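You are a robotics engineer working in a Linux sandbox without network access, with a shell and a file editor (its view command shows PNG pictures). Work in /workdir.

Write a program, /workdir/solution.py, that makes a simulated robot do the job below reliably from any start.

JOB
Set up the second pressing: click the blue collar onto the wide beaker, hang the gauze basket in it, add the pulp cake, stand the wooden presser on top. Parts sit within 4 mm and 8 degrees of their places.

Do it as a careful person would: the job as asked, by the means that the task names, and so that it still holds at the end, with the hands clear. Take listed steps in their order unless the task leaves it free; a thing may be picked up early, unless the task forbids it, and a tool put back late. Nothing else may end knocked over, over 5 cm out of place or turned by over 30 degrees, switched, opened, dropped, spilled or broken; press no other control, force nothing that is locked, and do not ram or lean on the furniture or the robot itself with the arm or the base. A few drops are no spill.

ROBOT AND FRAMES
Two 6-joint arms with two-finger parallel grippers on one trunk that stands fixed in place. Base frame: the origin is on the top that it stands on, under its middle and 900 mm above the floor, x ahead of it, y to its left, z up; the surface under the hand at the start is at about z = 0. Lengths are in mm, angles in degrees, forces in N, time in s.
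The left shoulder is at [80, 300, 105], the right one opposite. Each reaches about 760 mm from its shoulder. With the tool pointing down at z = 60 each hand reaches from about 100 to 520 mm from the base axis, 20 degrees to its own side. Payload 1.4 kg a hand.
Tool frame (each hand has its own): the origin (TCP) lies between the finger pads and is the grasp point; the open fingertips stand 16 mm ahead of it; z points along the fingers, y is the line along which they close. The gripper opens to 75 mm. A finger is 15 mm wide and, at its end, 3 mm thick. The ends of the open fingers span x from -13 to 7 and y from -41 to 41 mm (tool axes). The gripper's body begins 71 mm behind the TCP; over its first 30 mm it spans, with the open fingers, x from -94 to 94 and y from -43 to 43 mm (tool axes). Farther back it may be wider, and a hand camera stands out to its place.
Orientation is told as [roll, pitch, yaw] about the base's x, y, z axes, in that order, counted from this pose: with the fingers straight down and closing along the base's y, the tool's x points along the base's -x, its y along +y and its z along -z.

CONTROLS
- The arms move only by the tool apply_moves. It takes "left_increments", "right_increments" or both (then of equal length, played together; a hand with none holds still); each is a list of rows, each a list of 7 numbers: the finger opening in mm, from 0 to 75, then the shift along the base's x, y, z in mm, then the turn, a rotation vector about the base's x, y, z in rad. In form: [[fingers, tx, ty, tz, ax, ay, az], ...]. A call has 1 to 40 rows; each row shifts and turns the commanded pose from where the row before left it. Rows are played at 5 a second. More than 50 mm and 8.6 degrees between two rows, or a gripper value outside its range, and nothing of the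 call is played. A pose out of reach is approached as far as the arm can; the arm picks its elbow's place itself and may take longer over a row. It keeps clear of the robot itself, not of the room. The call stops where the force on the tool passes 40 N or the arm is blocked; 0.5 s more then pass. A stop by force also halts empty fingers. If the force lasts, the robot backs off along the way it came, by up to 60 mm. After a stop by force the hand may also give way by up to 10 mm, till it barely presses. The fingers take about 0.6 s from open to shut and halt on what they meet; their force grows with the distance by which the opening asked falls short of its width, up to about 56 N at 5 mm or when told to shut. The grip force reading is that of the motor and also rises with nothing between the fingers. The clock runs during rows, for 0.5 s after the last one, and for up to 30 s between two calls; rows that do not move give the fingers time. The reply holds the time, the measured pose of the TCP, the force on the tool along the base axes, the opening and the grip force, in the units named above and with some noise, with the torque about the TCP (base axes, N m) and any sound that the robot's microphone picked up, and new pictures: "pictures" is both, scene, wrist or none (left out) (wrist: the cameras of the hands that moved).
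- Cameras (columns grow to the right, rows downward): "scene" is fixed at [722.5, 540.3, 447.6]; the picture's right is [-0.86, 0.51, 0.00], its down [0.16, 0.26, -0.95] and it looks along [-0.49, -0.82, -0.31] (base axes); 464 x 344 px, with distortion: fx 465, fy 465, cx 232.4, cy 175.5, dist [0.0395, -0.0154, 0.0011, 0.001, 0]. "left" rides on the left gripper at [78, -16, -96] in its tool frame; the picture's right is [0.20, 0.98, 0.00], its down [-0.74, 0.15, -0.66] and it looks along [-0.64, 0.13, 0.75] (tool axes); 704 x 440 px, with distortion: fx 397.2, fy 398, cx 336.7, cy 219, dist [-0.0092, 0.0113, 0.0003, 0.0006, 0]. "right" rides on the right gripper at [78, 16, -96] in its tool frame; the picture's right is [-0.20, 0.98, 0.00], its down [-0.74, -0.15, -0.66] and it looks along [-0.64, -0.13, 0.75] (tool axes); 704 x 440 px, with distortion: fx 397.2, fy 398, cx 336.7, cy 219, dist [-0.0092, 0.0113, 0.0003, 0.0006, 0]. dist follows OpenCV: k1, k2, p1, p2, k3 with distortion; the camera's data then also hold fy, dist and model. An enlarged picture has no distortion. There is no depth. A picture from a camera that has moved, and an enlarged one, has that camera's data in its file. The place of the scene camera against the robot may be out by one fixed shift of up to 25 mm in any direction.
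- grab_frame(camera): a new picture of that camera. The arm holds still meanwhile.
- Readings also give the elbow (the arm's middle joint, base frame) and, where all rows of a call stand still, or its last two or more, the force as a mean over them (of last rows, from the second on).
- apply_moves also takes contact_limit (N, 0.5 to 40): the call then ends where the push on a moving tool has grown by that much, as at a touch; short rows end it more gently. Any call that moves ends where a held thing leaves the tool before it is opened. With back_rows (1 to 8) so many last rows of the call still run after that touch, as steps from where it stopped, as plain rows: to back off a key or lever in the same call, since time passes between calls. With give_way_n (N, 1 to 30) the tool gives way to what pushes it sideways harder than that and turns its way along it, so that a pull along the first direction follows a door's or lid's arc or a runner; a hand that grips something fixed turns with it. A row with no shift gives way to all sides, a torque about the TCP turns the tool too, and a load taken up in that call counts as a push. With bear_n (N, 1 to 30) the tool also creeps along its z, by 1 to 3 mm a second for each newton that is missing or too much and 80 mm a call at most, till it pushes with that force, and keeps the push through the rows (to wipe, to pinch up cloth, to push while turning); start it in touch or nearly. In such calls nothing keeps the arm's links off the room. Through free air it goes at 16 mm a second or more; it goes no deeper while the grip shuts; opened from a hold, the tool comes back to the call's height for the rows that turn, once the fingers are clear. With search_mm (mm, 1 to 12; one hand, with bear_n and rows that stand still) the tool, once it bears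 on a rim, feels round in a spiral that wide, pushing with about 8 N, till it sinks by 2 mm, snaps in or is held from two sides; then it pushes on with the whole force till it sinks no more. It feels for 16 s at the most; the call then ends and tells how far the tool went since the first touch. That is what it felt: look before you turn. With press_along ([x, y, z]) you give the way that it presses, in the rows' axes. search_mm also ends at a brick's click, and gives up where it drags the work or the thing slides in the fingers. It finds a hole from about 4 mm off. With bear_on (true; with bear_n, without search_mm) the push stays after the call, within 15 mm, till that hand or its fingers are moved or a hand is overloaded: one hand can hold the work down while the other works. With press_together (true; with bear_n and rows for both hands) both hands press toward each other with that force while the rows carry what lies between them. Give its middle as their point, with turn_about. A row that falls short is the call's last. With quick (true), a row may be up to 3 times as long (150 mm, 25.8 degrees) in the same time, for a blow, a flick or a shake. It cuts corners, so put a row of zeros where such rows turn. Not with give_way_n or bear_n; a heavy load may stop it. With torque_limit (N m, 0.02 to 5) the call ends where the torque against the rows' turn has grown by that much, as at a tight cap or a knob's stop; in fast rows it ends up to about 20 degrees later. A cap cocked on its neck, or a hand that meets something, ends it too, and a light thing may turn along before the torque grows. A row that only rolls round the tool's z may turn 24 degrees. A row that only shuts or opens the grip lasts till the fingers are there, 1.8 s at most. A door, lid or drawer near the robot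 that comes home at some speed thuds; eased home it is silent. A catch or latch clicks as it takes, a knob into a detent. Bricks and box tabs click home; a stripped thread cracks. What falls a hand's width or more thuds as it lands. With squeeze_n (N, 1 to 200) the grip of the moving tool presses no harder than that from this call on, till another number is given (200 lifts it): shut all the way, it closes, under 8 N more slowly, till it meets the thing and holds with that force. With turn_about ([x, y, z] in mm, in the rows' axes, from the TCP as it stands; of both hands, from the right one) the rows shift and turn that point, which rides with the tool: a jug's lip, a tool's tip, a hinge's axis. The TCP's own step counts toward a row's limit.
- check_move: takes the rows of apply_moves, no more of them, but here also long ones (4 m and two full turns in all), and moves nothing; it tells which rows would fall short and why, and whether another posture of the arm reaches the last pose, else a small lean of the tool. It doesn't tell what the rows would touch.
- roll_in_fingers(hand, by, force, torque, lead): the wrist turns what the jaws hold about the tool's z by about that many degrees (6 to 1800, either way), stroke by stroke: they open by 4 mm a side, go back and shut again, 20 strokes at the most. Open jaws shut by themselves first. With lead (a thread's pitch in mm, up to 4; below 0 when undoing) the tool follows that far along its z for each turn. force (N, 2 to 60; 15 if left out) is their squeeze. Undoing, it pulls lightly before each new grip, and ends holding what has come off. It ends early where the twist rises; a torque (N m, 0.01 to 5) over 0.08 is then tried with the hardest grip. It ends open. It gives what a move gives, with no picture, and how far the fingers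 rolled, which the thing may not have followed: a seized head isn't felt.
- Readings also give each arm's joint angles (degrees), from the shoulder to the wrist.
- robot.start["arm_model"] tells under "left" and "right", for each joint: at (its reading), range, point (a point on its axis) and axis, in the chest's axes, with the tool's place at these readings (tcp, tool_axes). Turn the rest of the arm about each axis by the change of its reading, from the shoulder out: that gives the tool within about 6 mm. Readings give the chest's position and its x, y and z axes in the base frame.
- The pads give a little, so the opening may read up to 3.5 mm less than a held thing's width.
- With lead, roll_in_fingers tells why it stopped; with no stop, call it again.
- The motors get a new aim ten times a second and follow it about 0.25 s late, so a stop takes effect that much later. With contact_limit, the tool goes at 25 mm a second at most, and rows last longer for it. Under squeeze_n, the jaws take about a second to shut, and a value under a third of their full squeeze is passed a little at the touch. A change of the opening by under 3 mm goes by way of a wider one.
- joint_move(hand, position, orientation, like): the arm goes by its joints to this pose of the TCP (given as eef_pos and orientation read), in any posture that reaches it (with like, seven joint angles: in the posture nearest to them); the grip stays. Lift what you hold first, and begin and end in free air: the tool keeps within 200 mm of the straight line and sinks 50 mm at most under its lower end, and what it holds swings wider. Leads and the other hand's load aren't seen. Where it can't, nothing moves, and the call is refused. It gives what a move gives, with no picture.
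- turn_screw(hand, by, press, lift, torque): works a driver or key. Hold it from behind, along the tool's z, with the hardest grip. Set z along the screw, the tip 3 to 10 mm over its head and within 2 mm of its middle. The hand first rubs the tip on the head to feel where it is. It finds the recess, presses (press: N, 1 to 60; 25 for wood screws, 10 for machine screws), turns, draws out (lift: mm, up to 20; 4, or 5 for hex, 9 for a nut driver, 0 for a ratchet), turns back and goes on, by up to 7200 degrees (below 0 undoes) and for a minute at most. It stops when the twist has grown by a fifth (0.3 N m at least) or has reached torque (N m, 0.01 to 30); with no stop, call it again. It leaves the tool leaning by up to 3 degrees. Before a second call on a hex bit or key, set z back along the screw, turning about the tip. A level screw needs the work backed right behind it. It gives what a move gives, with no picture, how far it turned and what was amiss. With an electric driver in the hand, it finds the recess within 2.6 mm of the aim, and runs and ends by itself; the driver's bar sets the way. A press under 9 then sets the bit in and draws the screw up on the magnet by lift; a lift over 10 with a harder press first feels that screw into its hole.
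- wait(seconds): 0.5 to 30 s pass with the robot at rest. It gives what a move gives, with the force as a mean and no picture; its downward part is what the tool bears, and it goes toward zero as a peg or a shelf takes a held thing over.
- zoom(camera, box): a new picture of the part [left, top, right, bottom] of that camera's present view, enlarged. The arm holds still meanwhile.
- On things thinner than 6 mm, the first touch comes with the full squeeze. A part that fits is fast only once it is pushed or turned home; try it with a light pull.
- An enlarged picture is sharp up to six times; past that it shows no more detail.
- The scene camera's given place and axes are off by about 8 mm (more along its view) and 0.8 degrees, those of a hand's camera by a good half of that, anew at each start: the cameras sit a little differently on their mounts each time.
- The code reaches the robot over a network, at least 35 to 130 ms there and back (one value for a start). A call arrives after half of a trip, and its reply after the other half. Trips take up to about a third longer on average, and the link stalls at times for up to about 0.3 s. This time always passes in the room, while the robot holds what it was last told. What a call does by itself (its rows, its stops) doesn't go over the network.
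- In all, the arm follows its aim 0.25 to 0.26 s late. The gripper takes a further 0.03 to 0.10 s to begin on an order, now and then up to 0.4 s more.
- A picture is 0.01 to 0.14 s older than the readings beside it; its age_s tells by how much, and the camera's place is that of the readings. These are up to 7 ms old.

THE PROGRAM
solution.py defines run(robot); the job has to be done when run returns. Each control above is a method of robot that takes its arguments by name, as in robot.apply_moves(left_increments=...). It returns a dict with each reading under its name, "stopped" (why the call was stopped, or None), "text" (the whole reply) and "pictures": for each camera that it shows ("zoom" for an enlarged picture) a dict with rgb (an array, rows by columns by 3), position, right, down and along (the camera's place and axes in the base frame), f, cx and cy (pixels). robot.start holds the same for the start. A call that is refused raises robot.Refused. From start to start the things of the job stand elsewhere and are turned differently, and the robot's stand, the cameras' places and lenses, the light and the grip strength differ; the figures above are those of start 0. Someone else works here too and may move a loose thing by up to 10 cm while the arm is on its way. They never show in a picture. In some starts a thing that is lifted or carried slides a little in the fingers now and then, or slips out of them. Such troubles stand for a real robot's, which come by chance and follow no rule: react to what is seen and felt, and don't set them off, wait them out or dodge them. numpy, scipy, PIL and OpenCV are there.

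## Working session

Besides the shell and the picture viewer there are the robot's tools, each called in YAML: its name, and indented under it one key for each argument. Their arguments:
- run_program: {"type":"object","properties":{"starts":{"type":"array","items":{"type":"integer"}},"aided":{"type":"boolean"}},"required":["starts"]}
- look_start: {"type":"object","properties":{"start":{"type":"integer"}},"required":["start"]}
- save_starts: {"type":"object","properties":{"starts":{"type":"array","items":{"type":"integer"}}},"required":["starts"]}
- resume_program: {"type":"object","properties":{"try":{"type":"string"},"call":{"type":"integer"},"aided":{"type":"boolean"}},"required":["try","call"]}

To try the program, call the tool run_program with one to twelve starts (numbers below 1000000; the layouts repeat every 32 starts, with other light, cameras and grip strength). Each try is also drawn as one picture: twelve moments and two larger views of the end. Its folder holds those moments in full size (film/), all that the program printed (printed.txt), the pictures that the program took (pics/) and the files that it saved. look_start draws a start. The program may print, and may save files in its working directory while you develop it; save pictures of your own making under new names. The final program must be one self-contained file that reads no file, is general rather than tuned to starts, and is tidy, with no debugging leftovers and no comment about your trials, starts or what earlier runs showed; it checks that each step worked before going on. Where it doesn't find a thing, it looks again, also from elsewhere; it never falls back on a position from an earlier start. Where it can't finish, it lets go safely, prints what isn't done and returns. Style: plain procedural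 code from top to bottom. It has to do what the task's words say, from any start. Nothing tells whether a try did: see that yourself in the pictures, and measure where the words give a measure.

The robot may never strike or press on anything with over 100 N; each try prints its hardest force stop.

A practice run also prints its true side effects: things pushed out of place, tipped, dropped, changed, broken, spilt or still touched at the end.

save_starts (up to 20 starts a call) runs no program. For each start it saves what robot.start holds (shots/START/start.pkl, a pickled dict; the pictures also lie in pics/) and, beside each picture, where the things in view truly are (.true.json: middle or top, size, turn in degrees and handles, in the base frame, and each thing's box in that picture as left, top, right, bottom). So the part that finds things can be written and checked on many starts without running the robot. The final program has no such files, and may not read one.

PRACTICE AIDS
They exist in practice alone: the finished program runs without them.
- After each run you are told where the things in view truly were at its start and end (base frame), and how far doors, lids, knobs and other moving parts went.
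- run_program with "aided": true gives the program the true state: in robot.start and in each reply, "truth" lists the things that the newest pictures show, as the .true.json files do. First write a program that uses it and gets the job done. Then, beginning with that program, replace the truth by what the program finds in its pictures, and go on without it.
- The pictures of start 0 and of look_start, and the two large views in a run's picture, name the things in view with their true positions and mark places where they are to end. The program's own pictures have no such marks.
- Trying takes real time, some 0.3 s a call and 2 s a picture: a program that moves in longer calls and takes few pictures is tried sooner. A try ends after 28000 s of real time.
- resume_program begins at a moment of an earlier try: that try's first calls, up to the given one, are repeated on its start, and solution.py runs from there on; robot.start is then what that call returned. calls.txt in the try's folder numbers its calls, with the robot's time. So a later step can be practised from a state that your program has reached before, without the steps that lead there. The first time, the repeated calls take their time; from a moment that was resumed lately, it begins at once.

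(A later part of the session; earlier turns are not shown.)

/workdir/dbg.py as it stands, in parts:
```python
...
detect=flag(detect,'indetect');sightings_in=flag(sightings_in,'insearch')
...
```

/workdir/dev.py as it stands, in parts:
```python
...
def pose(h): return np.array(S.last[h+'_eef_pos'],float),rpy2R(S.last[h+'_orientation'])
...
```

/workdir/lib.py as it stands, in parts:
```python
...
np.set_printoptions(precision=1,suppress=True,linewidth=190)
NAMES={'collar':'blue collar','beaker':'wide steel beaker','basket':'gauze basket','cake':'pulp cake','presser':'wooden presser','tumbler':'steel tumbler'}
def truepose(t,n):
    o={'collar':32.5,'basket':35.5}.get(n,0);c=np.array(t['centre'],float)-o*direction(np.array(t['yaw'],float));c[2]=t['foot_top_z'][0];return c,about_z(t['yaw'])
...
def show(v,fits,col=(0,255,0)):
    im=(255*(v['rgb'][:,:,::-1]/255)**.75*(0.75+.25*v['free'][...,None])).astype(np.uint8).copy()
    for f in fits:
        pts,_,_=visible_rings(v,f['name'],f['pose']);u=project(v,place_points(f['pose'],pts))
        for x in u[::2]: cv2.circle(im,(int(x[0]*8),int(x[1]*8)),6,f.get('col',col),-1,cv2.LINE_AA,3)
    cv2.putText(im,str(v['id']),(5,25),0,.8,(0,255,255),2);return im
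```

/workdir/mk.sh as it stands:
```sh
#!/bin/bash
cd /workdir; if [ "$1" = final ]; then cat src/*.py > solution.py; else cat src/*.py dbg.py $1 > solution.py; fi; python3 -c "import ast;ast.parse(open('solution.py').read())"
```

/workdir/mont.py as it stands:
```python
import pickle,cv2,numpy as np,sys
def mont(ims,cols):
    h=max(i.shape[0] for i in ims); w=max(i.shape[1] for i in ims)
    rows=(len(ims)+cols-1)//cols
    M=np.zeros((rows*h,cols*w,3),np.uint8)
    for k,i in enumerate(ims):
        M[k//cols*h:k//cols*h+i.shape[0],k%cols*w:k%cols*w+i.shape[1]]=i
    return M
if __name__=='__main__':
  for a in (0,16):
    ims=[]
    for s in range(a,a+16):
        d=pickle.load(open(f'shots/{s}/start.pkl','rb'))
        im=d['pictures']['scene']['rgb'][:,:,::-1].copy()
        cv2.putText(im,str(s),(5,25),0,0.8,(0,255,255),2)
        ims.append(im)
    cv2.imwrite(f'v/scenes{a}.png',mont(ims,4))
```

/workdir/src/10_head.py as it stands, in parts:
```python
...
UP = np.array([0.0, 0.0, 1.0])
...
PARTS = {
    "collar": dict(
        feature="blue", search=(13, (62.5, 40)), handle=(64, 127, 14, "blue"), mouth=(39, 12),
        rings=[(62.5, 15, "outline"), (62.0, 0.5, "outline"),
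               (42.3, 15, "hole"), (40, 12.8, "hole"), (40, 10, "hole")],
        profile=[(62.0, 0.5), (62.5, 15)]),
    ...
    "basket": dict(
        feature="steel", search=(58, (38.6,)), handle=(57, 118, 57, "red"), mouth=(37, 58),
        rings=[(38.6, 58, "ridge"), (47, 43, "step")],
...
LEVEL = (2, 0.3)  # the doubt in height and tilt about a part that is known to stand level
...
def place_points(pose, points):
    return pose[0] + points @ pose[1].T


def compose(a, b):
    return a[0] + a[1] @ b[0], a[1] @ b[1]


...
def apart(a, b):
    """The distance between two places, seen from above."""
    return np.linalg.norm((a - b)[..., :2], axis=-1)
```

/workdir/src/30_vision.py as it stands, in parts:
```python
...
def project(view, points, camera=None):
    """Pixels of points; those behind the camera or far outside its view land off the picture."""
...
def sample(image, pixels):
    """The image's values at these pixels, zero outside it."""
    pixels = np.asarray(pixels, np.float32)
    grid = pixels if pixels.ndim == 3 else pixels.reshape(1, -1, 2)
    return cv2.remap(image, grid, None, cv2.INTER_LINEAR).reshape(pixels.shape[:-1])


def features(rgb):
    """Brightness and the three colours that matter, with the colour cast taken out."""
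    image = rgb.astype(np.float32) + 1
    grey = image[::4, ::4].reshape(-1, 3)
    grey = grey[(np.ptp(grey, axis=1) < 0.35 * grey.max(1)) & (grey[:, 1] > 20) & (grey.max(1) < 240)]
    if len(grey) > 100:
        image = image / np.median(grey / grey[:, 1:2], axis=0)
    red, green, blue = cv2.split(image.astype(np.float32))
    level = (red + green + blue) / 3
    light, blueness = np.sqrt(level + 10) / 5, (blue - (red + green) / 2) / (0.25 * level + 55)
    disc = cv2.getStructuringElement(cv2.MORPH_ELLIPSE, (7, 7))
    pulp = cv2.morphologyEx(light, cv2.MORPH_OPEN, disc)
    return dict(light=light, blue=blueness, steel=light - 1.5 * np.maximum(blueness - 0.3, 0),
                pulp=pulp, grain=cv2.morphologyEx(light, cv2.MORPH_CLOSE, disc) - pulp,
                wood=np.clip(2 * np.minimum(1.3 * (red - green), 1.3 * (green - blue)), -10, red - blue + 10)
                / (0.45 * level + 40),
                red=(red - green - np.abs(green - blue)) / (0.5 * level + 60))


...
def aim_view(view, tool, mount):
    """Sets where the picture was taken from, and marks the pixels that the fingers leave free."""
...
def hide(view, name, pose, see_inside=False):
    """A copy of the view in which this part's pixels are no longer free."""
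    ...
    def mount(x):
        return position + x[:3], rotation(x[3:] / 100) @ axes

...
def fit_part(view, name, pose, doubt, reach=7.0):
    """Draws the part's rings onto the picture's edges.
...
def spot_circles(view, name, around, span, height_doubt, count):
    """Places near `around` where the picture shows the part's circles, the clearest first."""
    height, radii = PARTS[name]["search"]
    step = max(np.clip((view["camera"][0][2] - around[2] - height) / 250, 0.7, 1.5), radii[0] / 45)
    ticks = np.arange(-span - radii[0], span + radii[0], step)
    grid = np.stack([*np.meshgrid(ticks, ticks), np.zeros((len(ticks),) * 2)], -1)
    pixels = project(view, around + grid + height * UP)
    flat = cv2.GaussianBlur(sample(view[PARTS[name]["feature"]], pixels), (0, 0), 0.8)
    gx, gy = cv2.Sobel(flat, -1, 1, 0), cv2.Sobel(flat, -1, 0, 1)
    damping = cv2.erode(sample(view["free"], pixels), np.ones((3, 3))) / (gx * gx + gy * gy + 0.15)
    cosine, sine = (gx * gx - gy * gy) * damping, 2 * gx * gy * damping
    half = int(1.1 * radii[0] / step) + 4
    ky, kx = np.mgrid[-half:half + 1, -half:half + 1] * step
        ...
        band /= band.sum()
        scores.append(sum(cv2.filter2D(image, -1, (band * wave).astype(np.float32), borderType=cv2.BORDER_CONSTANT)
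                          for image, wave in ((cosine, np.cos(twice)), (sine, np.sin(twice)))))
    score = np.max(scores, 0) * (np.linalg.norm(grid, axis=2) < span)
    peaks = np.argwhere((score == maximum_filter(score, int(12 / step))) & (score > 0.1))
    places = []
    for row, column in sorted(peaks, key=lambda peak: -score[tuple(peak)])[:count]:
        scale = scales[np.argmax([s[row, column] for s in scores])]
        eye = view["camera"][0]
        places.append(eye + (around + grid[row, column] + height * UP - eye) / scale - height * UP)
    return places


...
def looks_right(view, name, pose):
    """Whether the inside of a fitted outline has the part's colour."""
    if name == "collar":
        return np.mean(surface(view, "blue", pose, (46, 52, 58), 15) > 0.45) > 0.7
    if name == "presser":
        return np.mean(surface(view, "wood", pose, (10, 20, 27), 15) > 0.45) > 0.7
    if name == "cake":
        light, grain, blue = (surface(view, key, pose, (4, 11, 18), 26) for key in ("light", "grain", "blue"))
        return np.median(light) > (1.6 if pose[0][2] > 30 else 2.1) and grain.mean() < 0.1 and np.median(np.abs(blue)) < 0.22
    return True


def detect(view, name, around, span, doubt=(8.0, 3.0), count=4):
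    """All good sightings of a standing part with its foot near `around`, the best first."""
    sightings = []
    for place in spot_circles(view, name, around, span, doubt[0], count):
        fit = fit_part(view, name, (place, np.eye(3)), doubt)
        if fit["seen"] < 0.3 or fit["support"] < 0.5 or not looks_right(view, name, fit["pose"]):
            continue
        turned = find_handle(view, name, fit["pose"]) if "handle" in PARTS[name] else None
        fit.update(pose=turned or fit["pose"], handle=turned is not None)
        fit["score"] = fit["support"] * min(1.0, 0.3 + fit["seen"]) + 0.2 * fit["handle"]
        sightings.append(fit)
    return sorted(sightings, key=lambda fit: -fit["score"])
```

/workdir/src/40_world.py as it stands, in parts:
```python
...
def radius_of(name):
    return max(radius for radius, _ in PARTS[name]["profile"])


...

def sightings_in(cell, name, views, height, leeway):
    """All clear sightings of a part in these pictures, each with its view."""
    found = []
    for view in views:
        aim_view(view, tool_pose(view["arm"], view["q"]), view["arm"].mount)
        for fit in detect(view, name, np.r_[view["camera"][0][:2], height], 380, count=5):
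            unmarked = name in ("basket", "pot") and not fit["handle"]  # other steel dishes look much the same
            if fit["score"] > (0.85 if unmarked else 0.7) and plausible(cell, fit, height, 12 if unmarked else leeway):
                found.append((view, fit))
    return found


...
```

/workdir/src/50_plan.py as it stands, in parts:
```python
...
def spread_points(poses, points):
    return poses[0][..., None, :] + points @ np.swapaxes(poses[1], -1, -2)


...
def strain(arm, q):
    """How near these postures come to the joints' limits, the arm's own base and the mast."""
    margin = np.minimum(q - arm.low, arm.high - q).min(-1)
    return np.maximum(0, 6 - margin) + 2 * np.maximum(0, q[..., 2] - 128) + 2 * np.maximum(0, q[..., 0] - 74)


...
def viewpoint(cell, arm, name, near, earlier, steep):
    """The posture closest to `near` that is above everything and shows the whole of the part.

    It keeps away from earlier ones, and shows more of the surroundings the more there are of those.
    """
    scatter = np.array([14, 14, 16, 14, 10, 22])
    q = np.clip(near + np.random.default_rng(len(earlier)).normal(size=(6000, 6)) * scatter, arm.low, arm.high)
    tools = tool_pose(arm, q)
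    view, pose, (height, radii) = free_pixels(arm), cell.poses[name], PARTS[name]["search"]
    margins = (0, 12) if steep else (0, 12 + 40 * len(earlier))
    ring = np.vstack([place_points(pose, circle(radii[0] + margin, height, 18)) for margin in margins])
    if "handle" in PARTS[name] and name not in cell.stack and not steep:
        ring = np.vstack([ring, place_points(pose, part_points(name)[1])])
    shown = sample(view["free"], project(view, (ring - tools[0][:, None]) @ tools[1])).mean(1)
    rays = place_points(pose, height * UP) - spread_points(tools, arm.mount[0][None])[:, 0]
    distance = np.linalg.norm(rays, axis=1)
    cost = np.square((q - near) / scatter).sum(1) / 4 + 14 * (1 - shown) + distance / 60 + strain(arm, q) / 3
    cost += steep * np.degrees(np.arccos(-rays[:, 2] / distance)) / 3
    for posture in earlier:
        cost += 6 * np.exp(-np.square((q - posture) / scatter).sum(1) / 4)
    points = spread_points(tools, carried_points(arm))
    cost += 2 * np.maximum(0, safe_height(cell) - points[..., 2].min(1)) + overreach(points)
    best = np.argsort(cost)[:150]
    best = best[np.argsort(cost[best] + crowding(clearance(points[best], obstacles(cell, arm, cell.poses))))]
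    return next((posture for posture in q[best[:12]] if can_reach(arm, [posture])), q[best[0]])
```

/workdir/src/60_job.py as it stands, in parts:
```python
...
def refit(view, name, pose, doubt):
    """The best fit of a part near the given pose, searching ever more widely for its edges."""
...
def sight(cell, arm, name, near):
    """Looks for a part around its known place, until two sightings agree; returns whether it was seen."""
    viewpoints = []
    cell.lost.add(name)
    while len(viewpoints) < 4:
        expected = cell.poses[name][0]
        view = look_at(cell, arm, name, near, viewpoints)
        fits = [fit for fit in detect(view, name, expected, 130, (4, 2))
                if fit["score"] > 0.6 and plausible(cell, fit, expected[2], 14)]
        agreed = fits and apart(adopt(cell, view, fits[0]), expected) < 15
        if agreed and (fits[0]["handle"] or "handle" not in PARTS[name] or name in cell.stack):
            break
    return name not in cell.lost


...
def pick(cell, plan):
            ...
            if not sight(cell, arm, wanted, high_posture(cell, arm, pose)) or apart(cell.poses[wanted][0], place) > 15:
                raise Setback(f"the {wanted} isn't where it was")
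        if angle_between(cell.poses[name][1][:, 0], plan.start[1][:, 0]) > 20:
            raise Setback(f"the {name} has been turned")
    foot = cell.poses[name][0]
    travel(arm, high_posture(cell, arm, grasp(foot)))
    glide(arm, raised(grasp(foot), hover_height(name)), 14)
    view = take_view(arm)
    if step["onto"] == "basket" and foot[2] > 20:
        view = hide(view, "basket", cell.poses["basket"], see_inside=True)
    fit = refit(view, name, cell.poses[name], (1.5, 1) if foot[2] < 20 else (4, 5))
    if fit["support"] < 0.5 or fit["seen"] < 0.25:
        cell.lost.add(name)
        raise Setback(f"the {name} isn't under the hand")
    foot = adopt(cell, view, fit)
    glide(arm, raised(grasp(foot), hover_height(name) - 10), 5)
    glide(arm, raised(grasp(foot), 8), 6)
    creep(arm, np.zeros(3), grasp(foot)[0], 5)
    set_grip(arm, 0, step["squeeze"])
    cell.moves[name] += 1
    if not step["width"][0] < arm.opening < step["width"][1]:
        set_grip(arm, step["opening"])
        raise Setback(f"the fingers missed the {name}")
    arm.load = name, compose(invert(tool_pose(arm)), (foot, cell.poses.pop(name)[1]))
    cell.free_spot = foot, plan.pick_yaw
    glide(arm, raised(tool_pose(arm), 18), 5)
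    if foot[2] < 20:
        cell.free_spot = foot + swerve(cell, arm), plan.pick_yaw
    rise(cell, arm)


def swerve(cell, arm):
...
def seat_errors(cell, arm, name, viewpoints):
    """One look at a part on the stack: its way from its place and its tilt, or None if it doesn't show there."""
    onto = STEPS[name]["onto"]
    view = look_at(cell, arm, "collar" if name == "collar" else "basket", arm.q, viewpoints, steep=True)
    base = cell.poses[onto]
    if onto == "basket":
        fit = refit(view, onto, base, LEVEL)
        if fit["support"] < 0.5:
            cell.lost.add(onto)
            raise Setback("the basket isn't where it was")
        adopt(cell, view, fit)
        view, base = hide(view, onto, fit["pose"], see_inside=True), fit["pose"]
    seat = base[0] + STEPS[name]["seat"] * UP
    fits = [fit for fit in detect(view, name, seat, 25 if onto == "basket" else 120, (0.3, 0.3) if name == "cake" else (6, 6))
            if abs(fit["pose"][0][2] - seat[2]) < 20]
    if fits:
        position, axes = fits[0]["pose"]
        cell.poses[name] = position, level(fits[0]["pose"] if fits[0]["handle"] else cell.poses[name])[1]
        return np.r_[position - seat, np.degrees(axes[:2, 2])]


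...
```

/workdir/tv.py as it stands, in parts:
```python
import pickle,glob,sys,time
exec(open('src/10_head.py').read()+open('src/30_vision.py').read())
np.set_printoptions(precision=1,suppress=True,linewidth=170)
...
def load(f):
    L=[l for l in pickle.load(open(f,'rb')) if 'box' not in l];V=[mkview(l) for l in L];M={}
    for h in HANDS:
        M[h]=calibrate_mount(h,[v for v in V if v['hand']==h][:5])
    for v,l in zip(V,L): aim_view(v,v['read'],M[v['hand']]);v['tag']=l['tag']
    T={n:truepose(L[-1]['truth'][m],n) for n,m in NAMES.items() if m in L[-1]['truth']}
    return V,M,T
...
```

View /workdir/v/a.png

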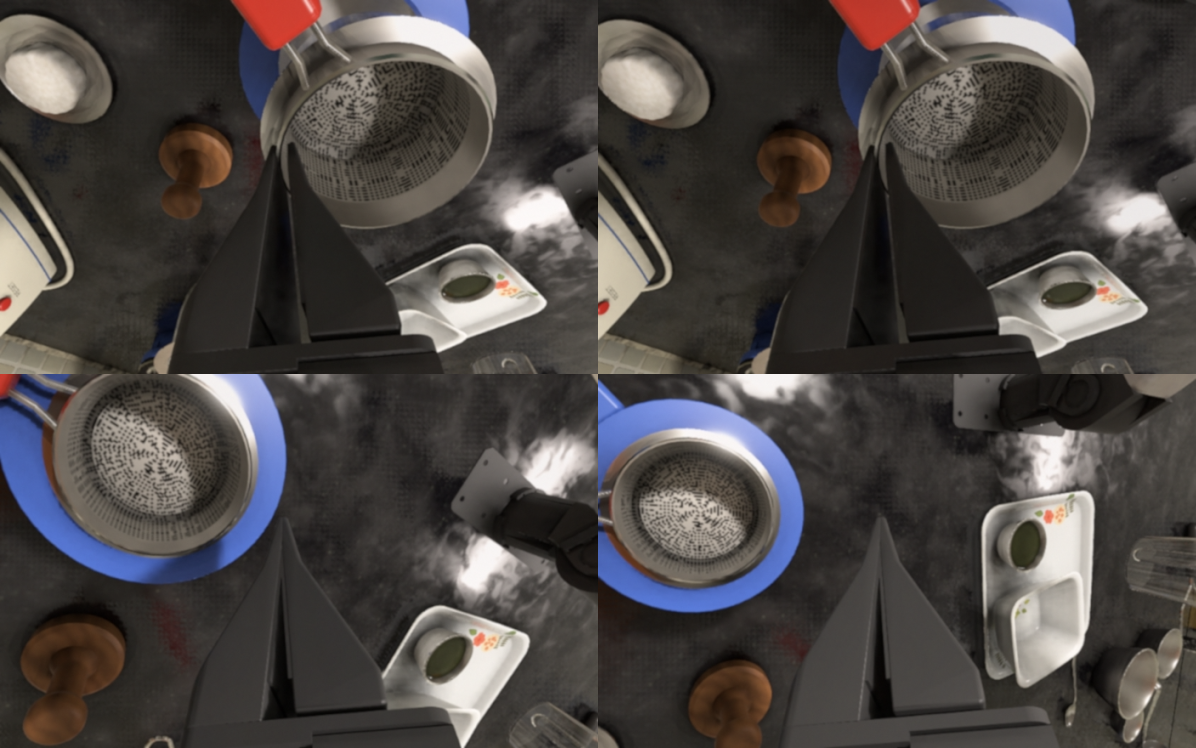

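```bash
cd /workdir && cat > ds.py <<'E'
"""collects views with a part's true pose: ds.py part -> ds_part.pkl (light records)"""
from lib import *
import os
def dataset(name,pat='runs/0[2-9]*_start*',held=False):
    for d in sorted(glob.glob(pat)):
        if not os.path.exists(d+'/views.pkl') or d<'runs/025': continue
        V=pickle.load(open(d+'/views.pkl','rb'));M={v['hand']:v['mount'] for v in V}
        for v in V:
            t=(v['truth'] if v['id']>9 or len(V)<10 else V[9]['truth']).get(NAMES[name])
            if t is None or t.get('tilt',0) not in (0,1,2,3,4,180) or bool(v['load'] and v['load'][0]==name)!=held: continue
            tp=truepose(t,name);cam=compose(v['tool'],M[v['hand']])
            u=project(dict(v,camera=cam),tp[0]+PARTS[name]['search'][0]*UP)
            if not(30<u[0]<674 and 20<u[1]<420): continue
            rgb=cv2.imdecode(v['png'],1);w=dict(v,**features(rgb),rgb=rgb,run=d[5:]);aim_view(w,v['tool'],M[v['hand']])
            if v['load'] and not held: w=hide(w,v['load'][0],compose(v['tool'],v['load'][1]))
            yield w,tp
E
cat > k14.py <<'E'
from ds import *
import lib
R=[];ims=[]
for v,tp in dataset('basket'):
    f=refit(v,'basket',tp,(6,3))
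    if f['seen']<.6: continue
    ray=tp[0]+58*UP-v['camera'][0];st=np.degrees(np.arccos(-ray[2]/np.linalg.norm(ray)))
    R.append((st,f['support'],tp[0][2]>20,*(f['pose'][0]-tp[0])))
    if f['support']<.62 and len(ims)<24:
        u=project(v,tp[0]+58*UP).astype(int);r=int(400*62/np.linalg.norm(ray));im=cv2.copyMakeBorder(show(v,[f]),r,r,r,r,0)
        im=cv2.resize(im[u[1]:u[1]+2*r,u[0]:u[0]+2*r],(200,200));cv2.putText(im,'%s %d %.2f'%(v['run'][-3:],v['id'],f['support']),(2,14),0,.45,(0,255,255));ims.append(im)
R=np.array(R);np.set_printoptions(precision=2)
for seated in (0,1):
  for a,b in ((0,10),(10,20),(20,30),(30,45),(45,90)):
    X=R[(R[:,0]>=a)&(R[:,0]<b)&(R[:,2]==seated)]
    if len(X): print(seated,a,len(X),np.percentile(X[:,1],[0,10,50,90]),'z',np.percentile(X[:,5],[10,50,90]))
from mont import mont
cv2.imwrite('v/a.png',mont(ims,6))
E
time python3 k14.py
```

```text
0 0 5 [0.71 0.77 0.86 0.88] z [-0.08  0.51  2.18]
0 10 18 [0.78 0.83 0.9  0.96] z [-1.43 -0.26  1.62]
0 20 8 [0.82 0.83 0.89 0.94] z [-1.8  -1.34 -0.26]
0 30 21 [0.64 0.73 0.87 0.94] z [-2.73 -0.73  1.16]
0 45 41 [0.31 0.46 0.8  0.97] z [-2.59 -0.56  1.92]
1 0 21 [0.52 0.71 0.8  0.85] z [-1.95 -0.82  0.55]
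1 10 29 [0.72 0.79 0.83 0.88] z [-2.81 -1.06 -0.01]
1 20 28 [0.73 0.77 0.82 0.92] z [-2.33 -0.51  1.15]
1 30 52 [0.58 0.72 0.8  0.87] z [-2.38 -1.41  0.66]
1 45 47 [0.65 0.68 0.86 0.99] z [-2.79 -1.11  0.73]
real	0m14.058s
user	0m13.791s
sys	0m0.327s
```

View /workdir/v/a.png

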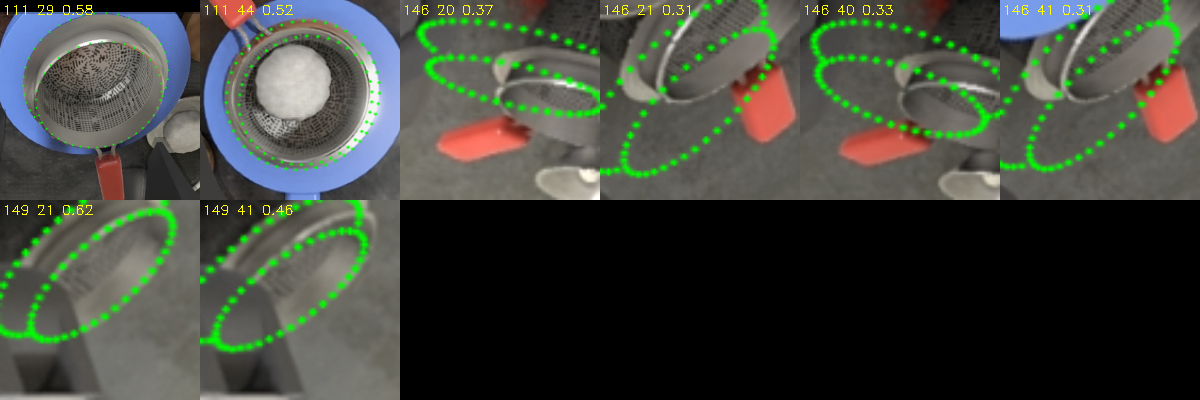

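```bash
cd /workdir && cat > k15.py <<'E'
from ds import *
import lib,sys
name=sys.argv[1];rng=np.random.default_rng(0);R=[];ims=[];T=0
for v,tp in dataset(name):
    if tp[0][2]>20 and name in('cake','presser'):
        b=v['truth']['gauze basket'];f=refit(v,'basket',truepose(b,'basket'),LEVEL);v=hide(v,'basket',f['pose'],True)
    f=refit(v,name,tp,(6,3));ray=tp[0]-v['camera'][0]
    if f['seen']<.6 or np.linalg.norm(ray)>480 or f['support']<.5: continue
    around=f['pose'][0]*[1,1,0]+tp[0][2]*UP+rng.normal(size=3)*[15,15,2];t=time.time()
    D=[g for g in detect(v,name,around,130,(6,4))];T+=time.time()-t
    G=[g for g in D if apart(g['pose'][0],f['pose'][0])<5 and abs(g['pose'][0][2]-f['pose'][0][2])<8]
    R.append((f['support'],bool(G) and G[0]['score']>.6,bool(G) and G[0] is D[0],len(D)>len(G)))
    if not R[-1][2] and len(ims)<24:
        u=project(v,tp[0]+PARTS[name]['search'][0]*UP).astype(int);r=int(400*1.7*radius_of(name)/np.linalg.norm(ray));im=cv2.copyMakeBorder(show(v,[f]+[dict(g,col=(0,0,255)) for g in D[:1]]),r,r,r,r,0)
        im=cv2.resize(im[u[1]:u[1]+2*r,u[0]:u[0]+2*r],(200,200));cv2.putText(im,'%s %d %.2f %d'%(v['run'][-3:],v['id'],f['support'],looks_right(v,name,f['pose'])),(2,14),0,.45,(0,255,255));ims.append(im)
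R=np.array(R,float);print(name,len(R),R.mean(0).round(3).tolist(),'t',T/len(R))
from mont import mont
if ims: cv2.imwrite('v/%s.png'%name,mont(ims,6))
E
(python3 k15.py basket; python3 k15.py collar; python3 k15.py beaker) & (python3 k15.py presser; python3 k15.py cake); wait
```

```text
presser 202 [0.784, 0.762, 0.777, 0.045] t 0.12314907158955489
basket 262 [0.832, 0.866, 0.882, 0.279] t 0.15142326682578516
collar 188 [0.77, 0.846, 0.856, 0.005] t 0.10408915230568419
cake 246 [0.786, 0.638, 0.671, 0.309] t 0.14723769242201395
beaker 181 [0.878, 0.492, 0.503, 0.348] t 0.09886640870110106
```

View /workdir/v/basket.png

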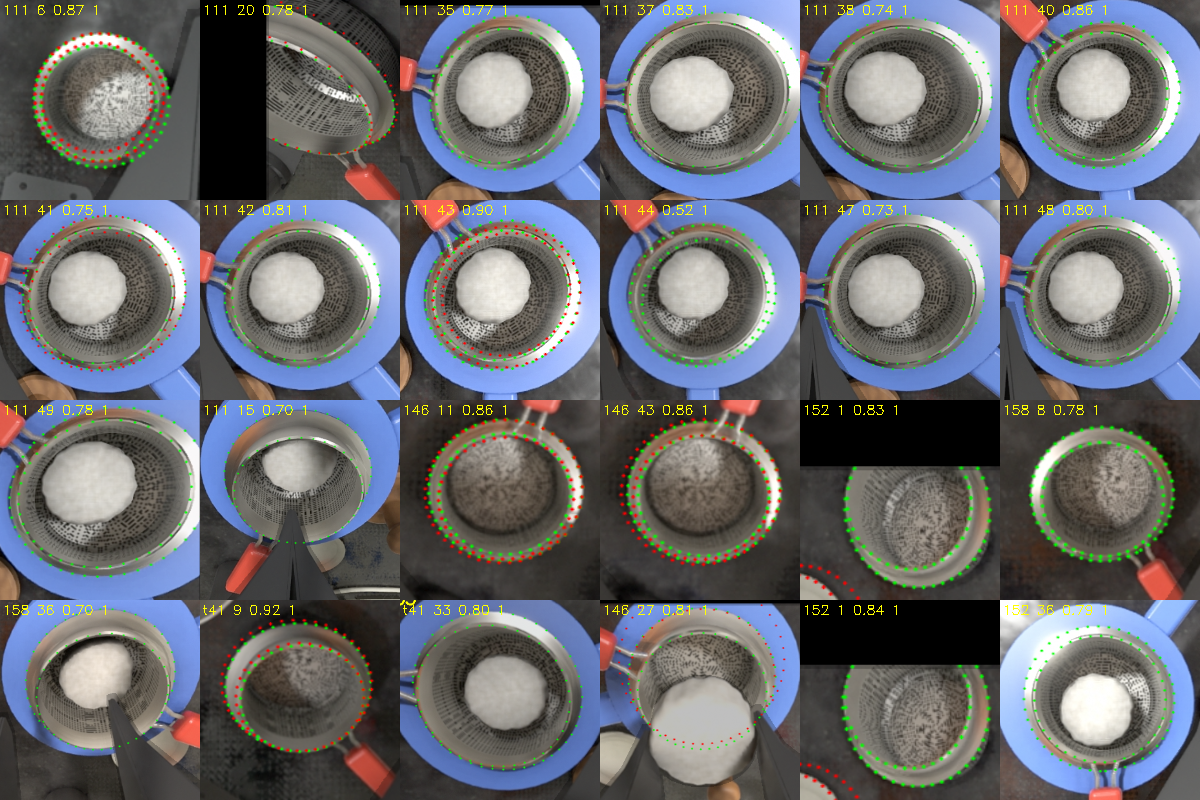

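View /workdir/v/presser.png

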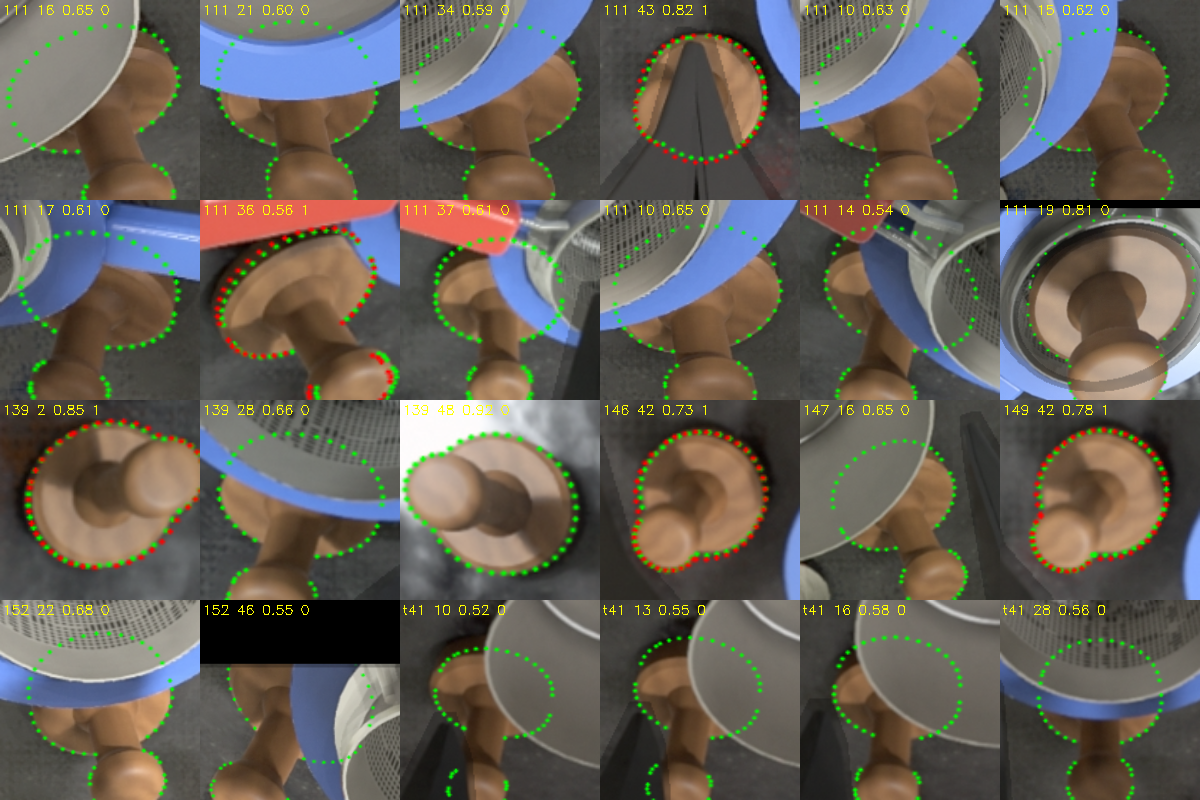

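```bash
cd /workdir && cat > ed.py <<'E'
def sub(f,a,b):
    s=open('/workdir/src/'+f).read();assert s.count(a)==1,(f,a,s.count(a));open('/workdir/src/'+f,'w').write(s.replace(a,b))
E
python3 - <<'E'
from ed import sub
sub('30_vision.py','''    """Places near `around` where the picture shows the part's circles, the clearest first."""''',
'''    """Places near `around` where the picture shows the part's circles, the clearest first.

    Each comes twice: at the expected height, and at the height that the circles' size suggests.
    """''')
sub('30_vision.py','''        eye = view["camera"][0]
        places.append(eye + (around + grid[row, column] + height * UP - eye) / scale - height * UP)
''','''        eye = view["camera"][0]
        places.append([eye + (around + grid[row, column] + height * UP - eye) / k - height * UP for k in {1.0, scale}])
''')
sub('30_vision.py','''    for place in spot_circles(view, name, around, span, doubt[0], count):
        fit = fit_part(view, name, (place, np.eye(3)), doubt)
''','''    for places in spot_circles(view, name, around, span, doubt[0], count):
        fit = max((fit_part(view, name, (place, np.eye(3)), doubt) for place in places), key=lambda fit: fit["support"])
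''')
sub('30_vision.py','''(10, 20, 27), 15) > 0.45) > 0.7''','''(10, 20, 27), 15) > 0.25) > 0.7''')
E
sed -i "s/^    f=refit(v,name,tp,(6,3));ray/    if tp[0][2]<20 and name!='beaker':\n        T_=v['truth']\n        for o in ('beaker','collar','basket'):\n            if o!=name and NAMES[o] in T_ and (o=='beaker' or T_[NAMES[o]]['foot_top_z'][0]>20): v=hide(v,o,truepose(T_[NAMES[o]],o))\n    f=refit(v,name,tp,(6,3));ray/" k15.py
(python3 k15.py basket; python3 k15.py collar) & (python3 k15.py presser; python3 k15.py cake); wait; python3 -c "
import cv2,numpy as np
cv2.imwrite('/workdir/v/a.png',np.vstack([cv2.imread('/workdir/v/%s.png'%n)[:k] for n,k in(('basket',400),('collar',400),('cake',600))]))"
```

```text
presser 180 [0.888, 1.0, 1.0, 0.011] t 0.16772720416386921
basket 262 [0.833, 0.935, 0.943, 0.282] t 0.17315447967471057
collar 187 [0.771, 0.845, 0.856, 0.0] t 0.13063291177392644
cake 236 [0.802, 0.89, 0.924, 0.153] t 0.1832194308103141
```

View /workdir/v/a.png

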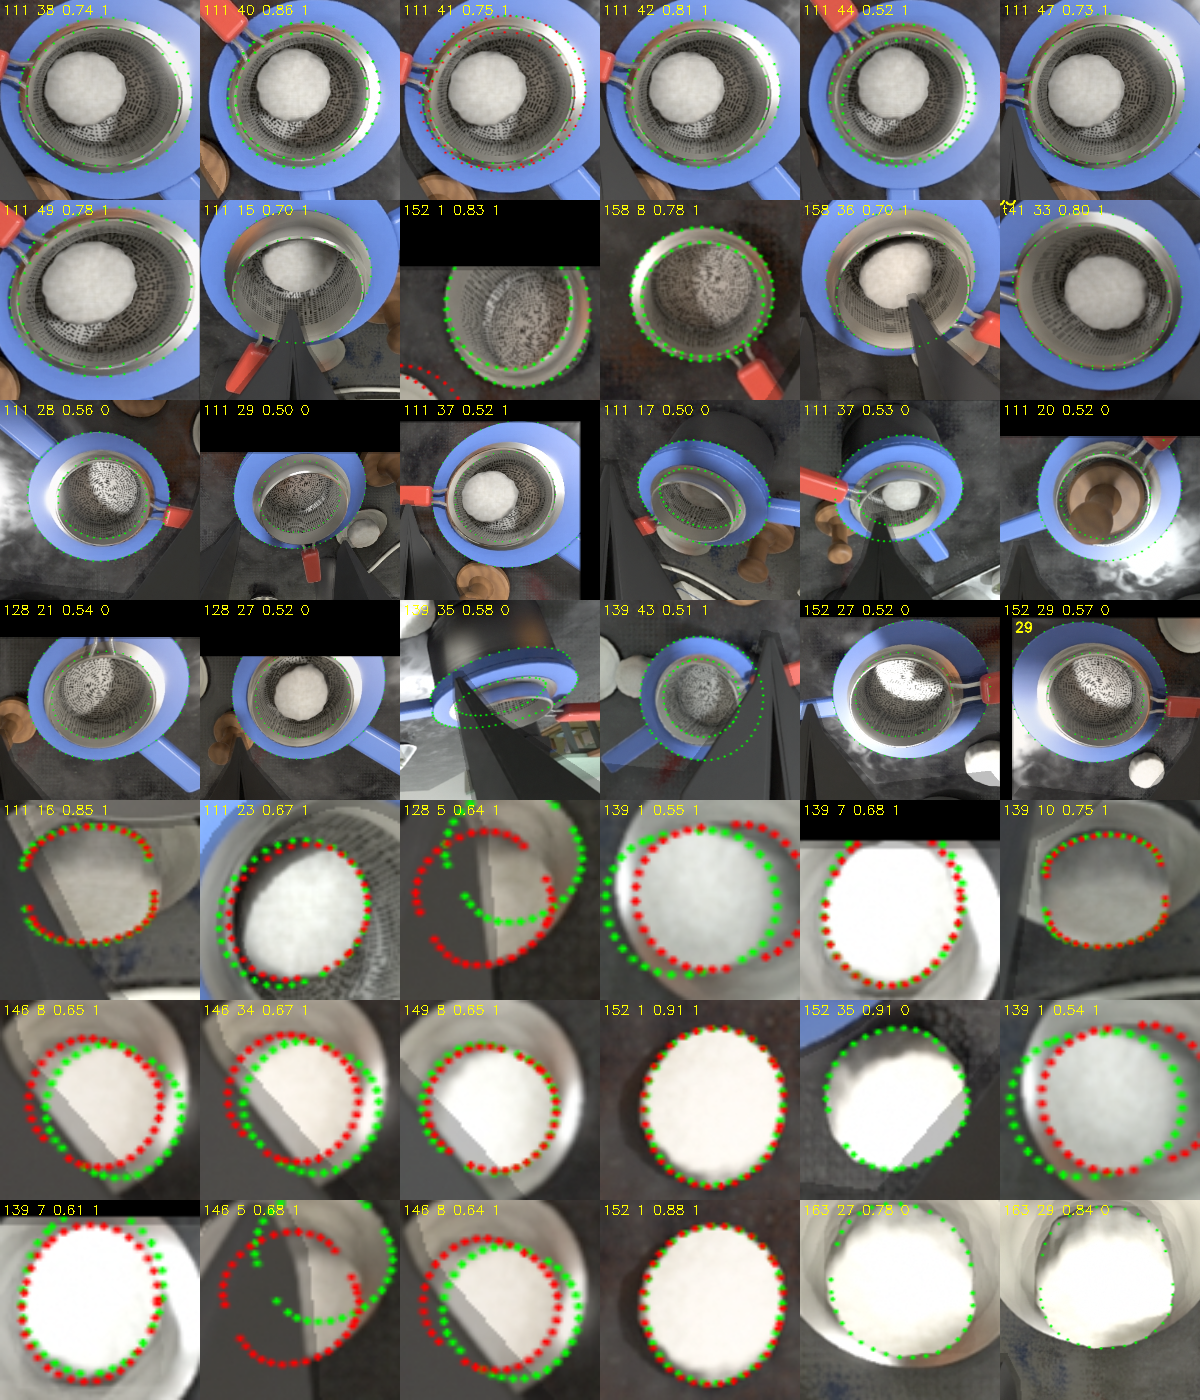

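```bash
cd /workdir && python3 - <<'E'
from ed import sub
sub('30_vision.py','''        image = image / np.median(grey / grey[:, 1:2], axis=0)
''','''        cast = np.median(grey / grey[:, 1:2], axis=0)
        image = np.minimum(image / cast, 256 / cast.max())  # overexposed white stays white
''')
sub('30_vision.py','''span, doubt[0], count):
        fit = max''','''span, doubt[0], count) + [[around]]:
        fit = max''')
E
(python3 k15.py basket; python3 k15.py presser) & (python3 k15.py cake; sed -i 's/search=(58, (38.6,))/search=(58, (45, 38.6))/' src/10_head.py; python3 k15.py basket); wait
```

```text
basket 261 [0.833, 0.927, 0.935, 0.314] t 0.1861482333406178
cake 236 [0.802, 0.919, 0.945, 0.161] t 0.18920041848037203
presser 180 [0.888, 1.0, 1.0, 0.022] t 0.17324096494250826
basket 261 [0.833, 0.801, 0.839, 0.195] t 0.1694613042005634
```

```bash
cd /workdir && sed -i 's/search=(58, (45, 38.6))/search=(58, (38.6,))/' src/10_head.py && python3 - <<'E'
from ed import sub
sub('40_world.py','''def sightings_in(cell''','''def past_stack(cell, view, name):
    """The view without the stack, which may stand in front of a part on the counter."""
    for other in cell.stack:
        if name not in cell.stack and other not in cell.lost:
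            view = hide(view, other, cell.poses[other])
    return view


def sightings_in(cell''')
sub('40_world.py','''        for fit in detect(view, name, np.r_''','''        for fit in detect(past_stack(cell, view, name), name, np.r_''')
sub('60_job.py','''        fits = [fit for fit in detect(view, name, expected, 130, (4, 2))''','''        fits = [fit for fit in detect(past_stack(cell, view, name), name, expected, 130, (4, 2))''')
sub('60_job.py','''    if step["onto"] == "basket" and foot[2] > 20:
        view = hide(view, "basket", cell.poses["basket"], see_inside=True)
''','''    if foot[2] < 20:
        view = past_stack(cell, view, name)
    elif step["onto"] == "basket":
        view = hide(view, "basket", cell.poses["basket"], see_inside=True)
''')
sub('60_job.py','''arm.q, viewpoints, steep=True)''','''arm.q, viewpoints, steep=onto == "basket")''')
sub('50_plan.py','''    shown = sample(view["free"], project(view, (ring - tools[0][:, None]) @ tools[1])).mean(1)
    rays = place_points(pose, height * UP) - spread_points(tools, arm.mount[0][None])[:, 0]
    distance = np.linalg.norm(rays, axis=1)
    cost = np.square((q - near) / scatter).sum(1) / 4 + 14 * (1 - shown) + distance / 60 + strain(arm, q) / 3
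''','''    shown = sample(view["free"], project(view, (ring - tools[0][:, None]) @ tools[1]))
    eyes = spread_points(tools, arm.mount[0][None])
    if pose[0][2] < 20 and name not in cell.stack:
        crossings = ring + (eyes - ring) * (85 - ring[:, 2:]) / (eyes - ring)[..., 2:]  # at the height of the stack's top
        shown *= np.minimum(*(apart(p, cell.poses["beaker"][0]) for p in (crossings, (crossings + ring) / 2))) > 60
    rays = place_points(pose, height * UP) - eyes[:, 0]
    distance = np.linalg.norm(rays, axis=1)
    cost = np.square((q - near) / scatter).sum(1) / 4 + 14 * (1 - shown.mean(1)) + distance / 60 + strain(arm, q) / 3
''')
E
./mk.sh
```

```text
(no output)
```

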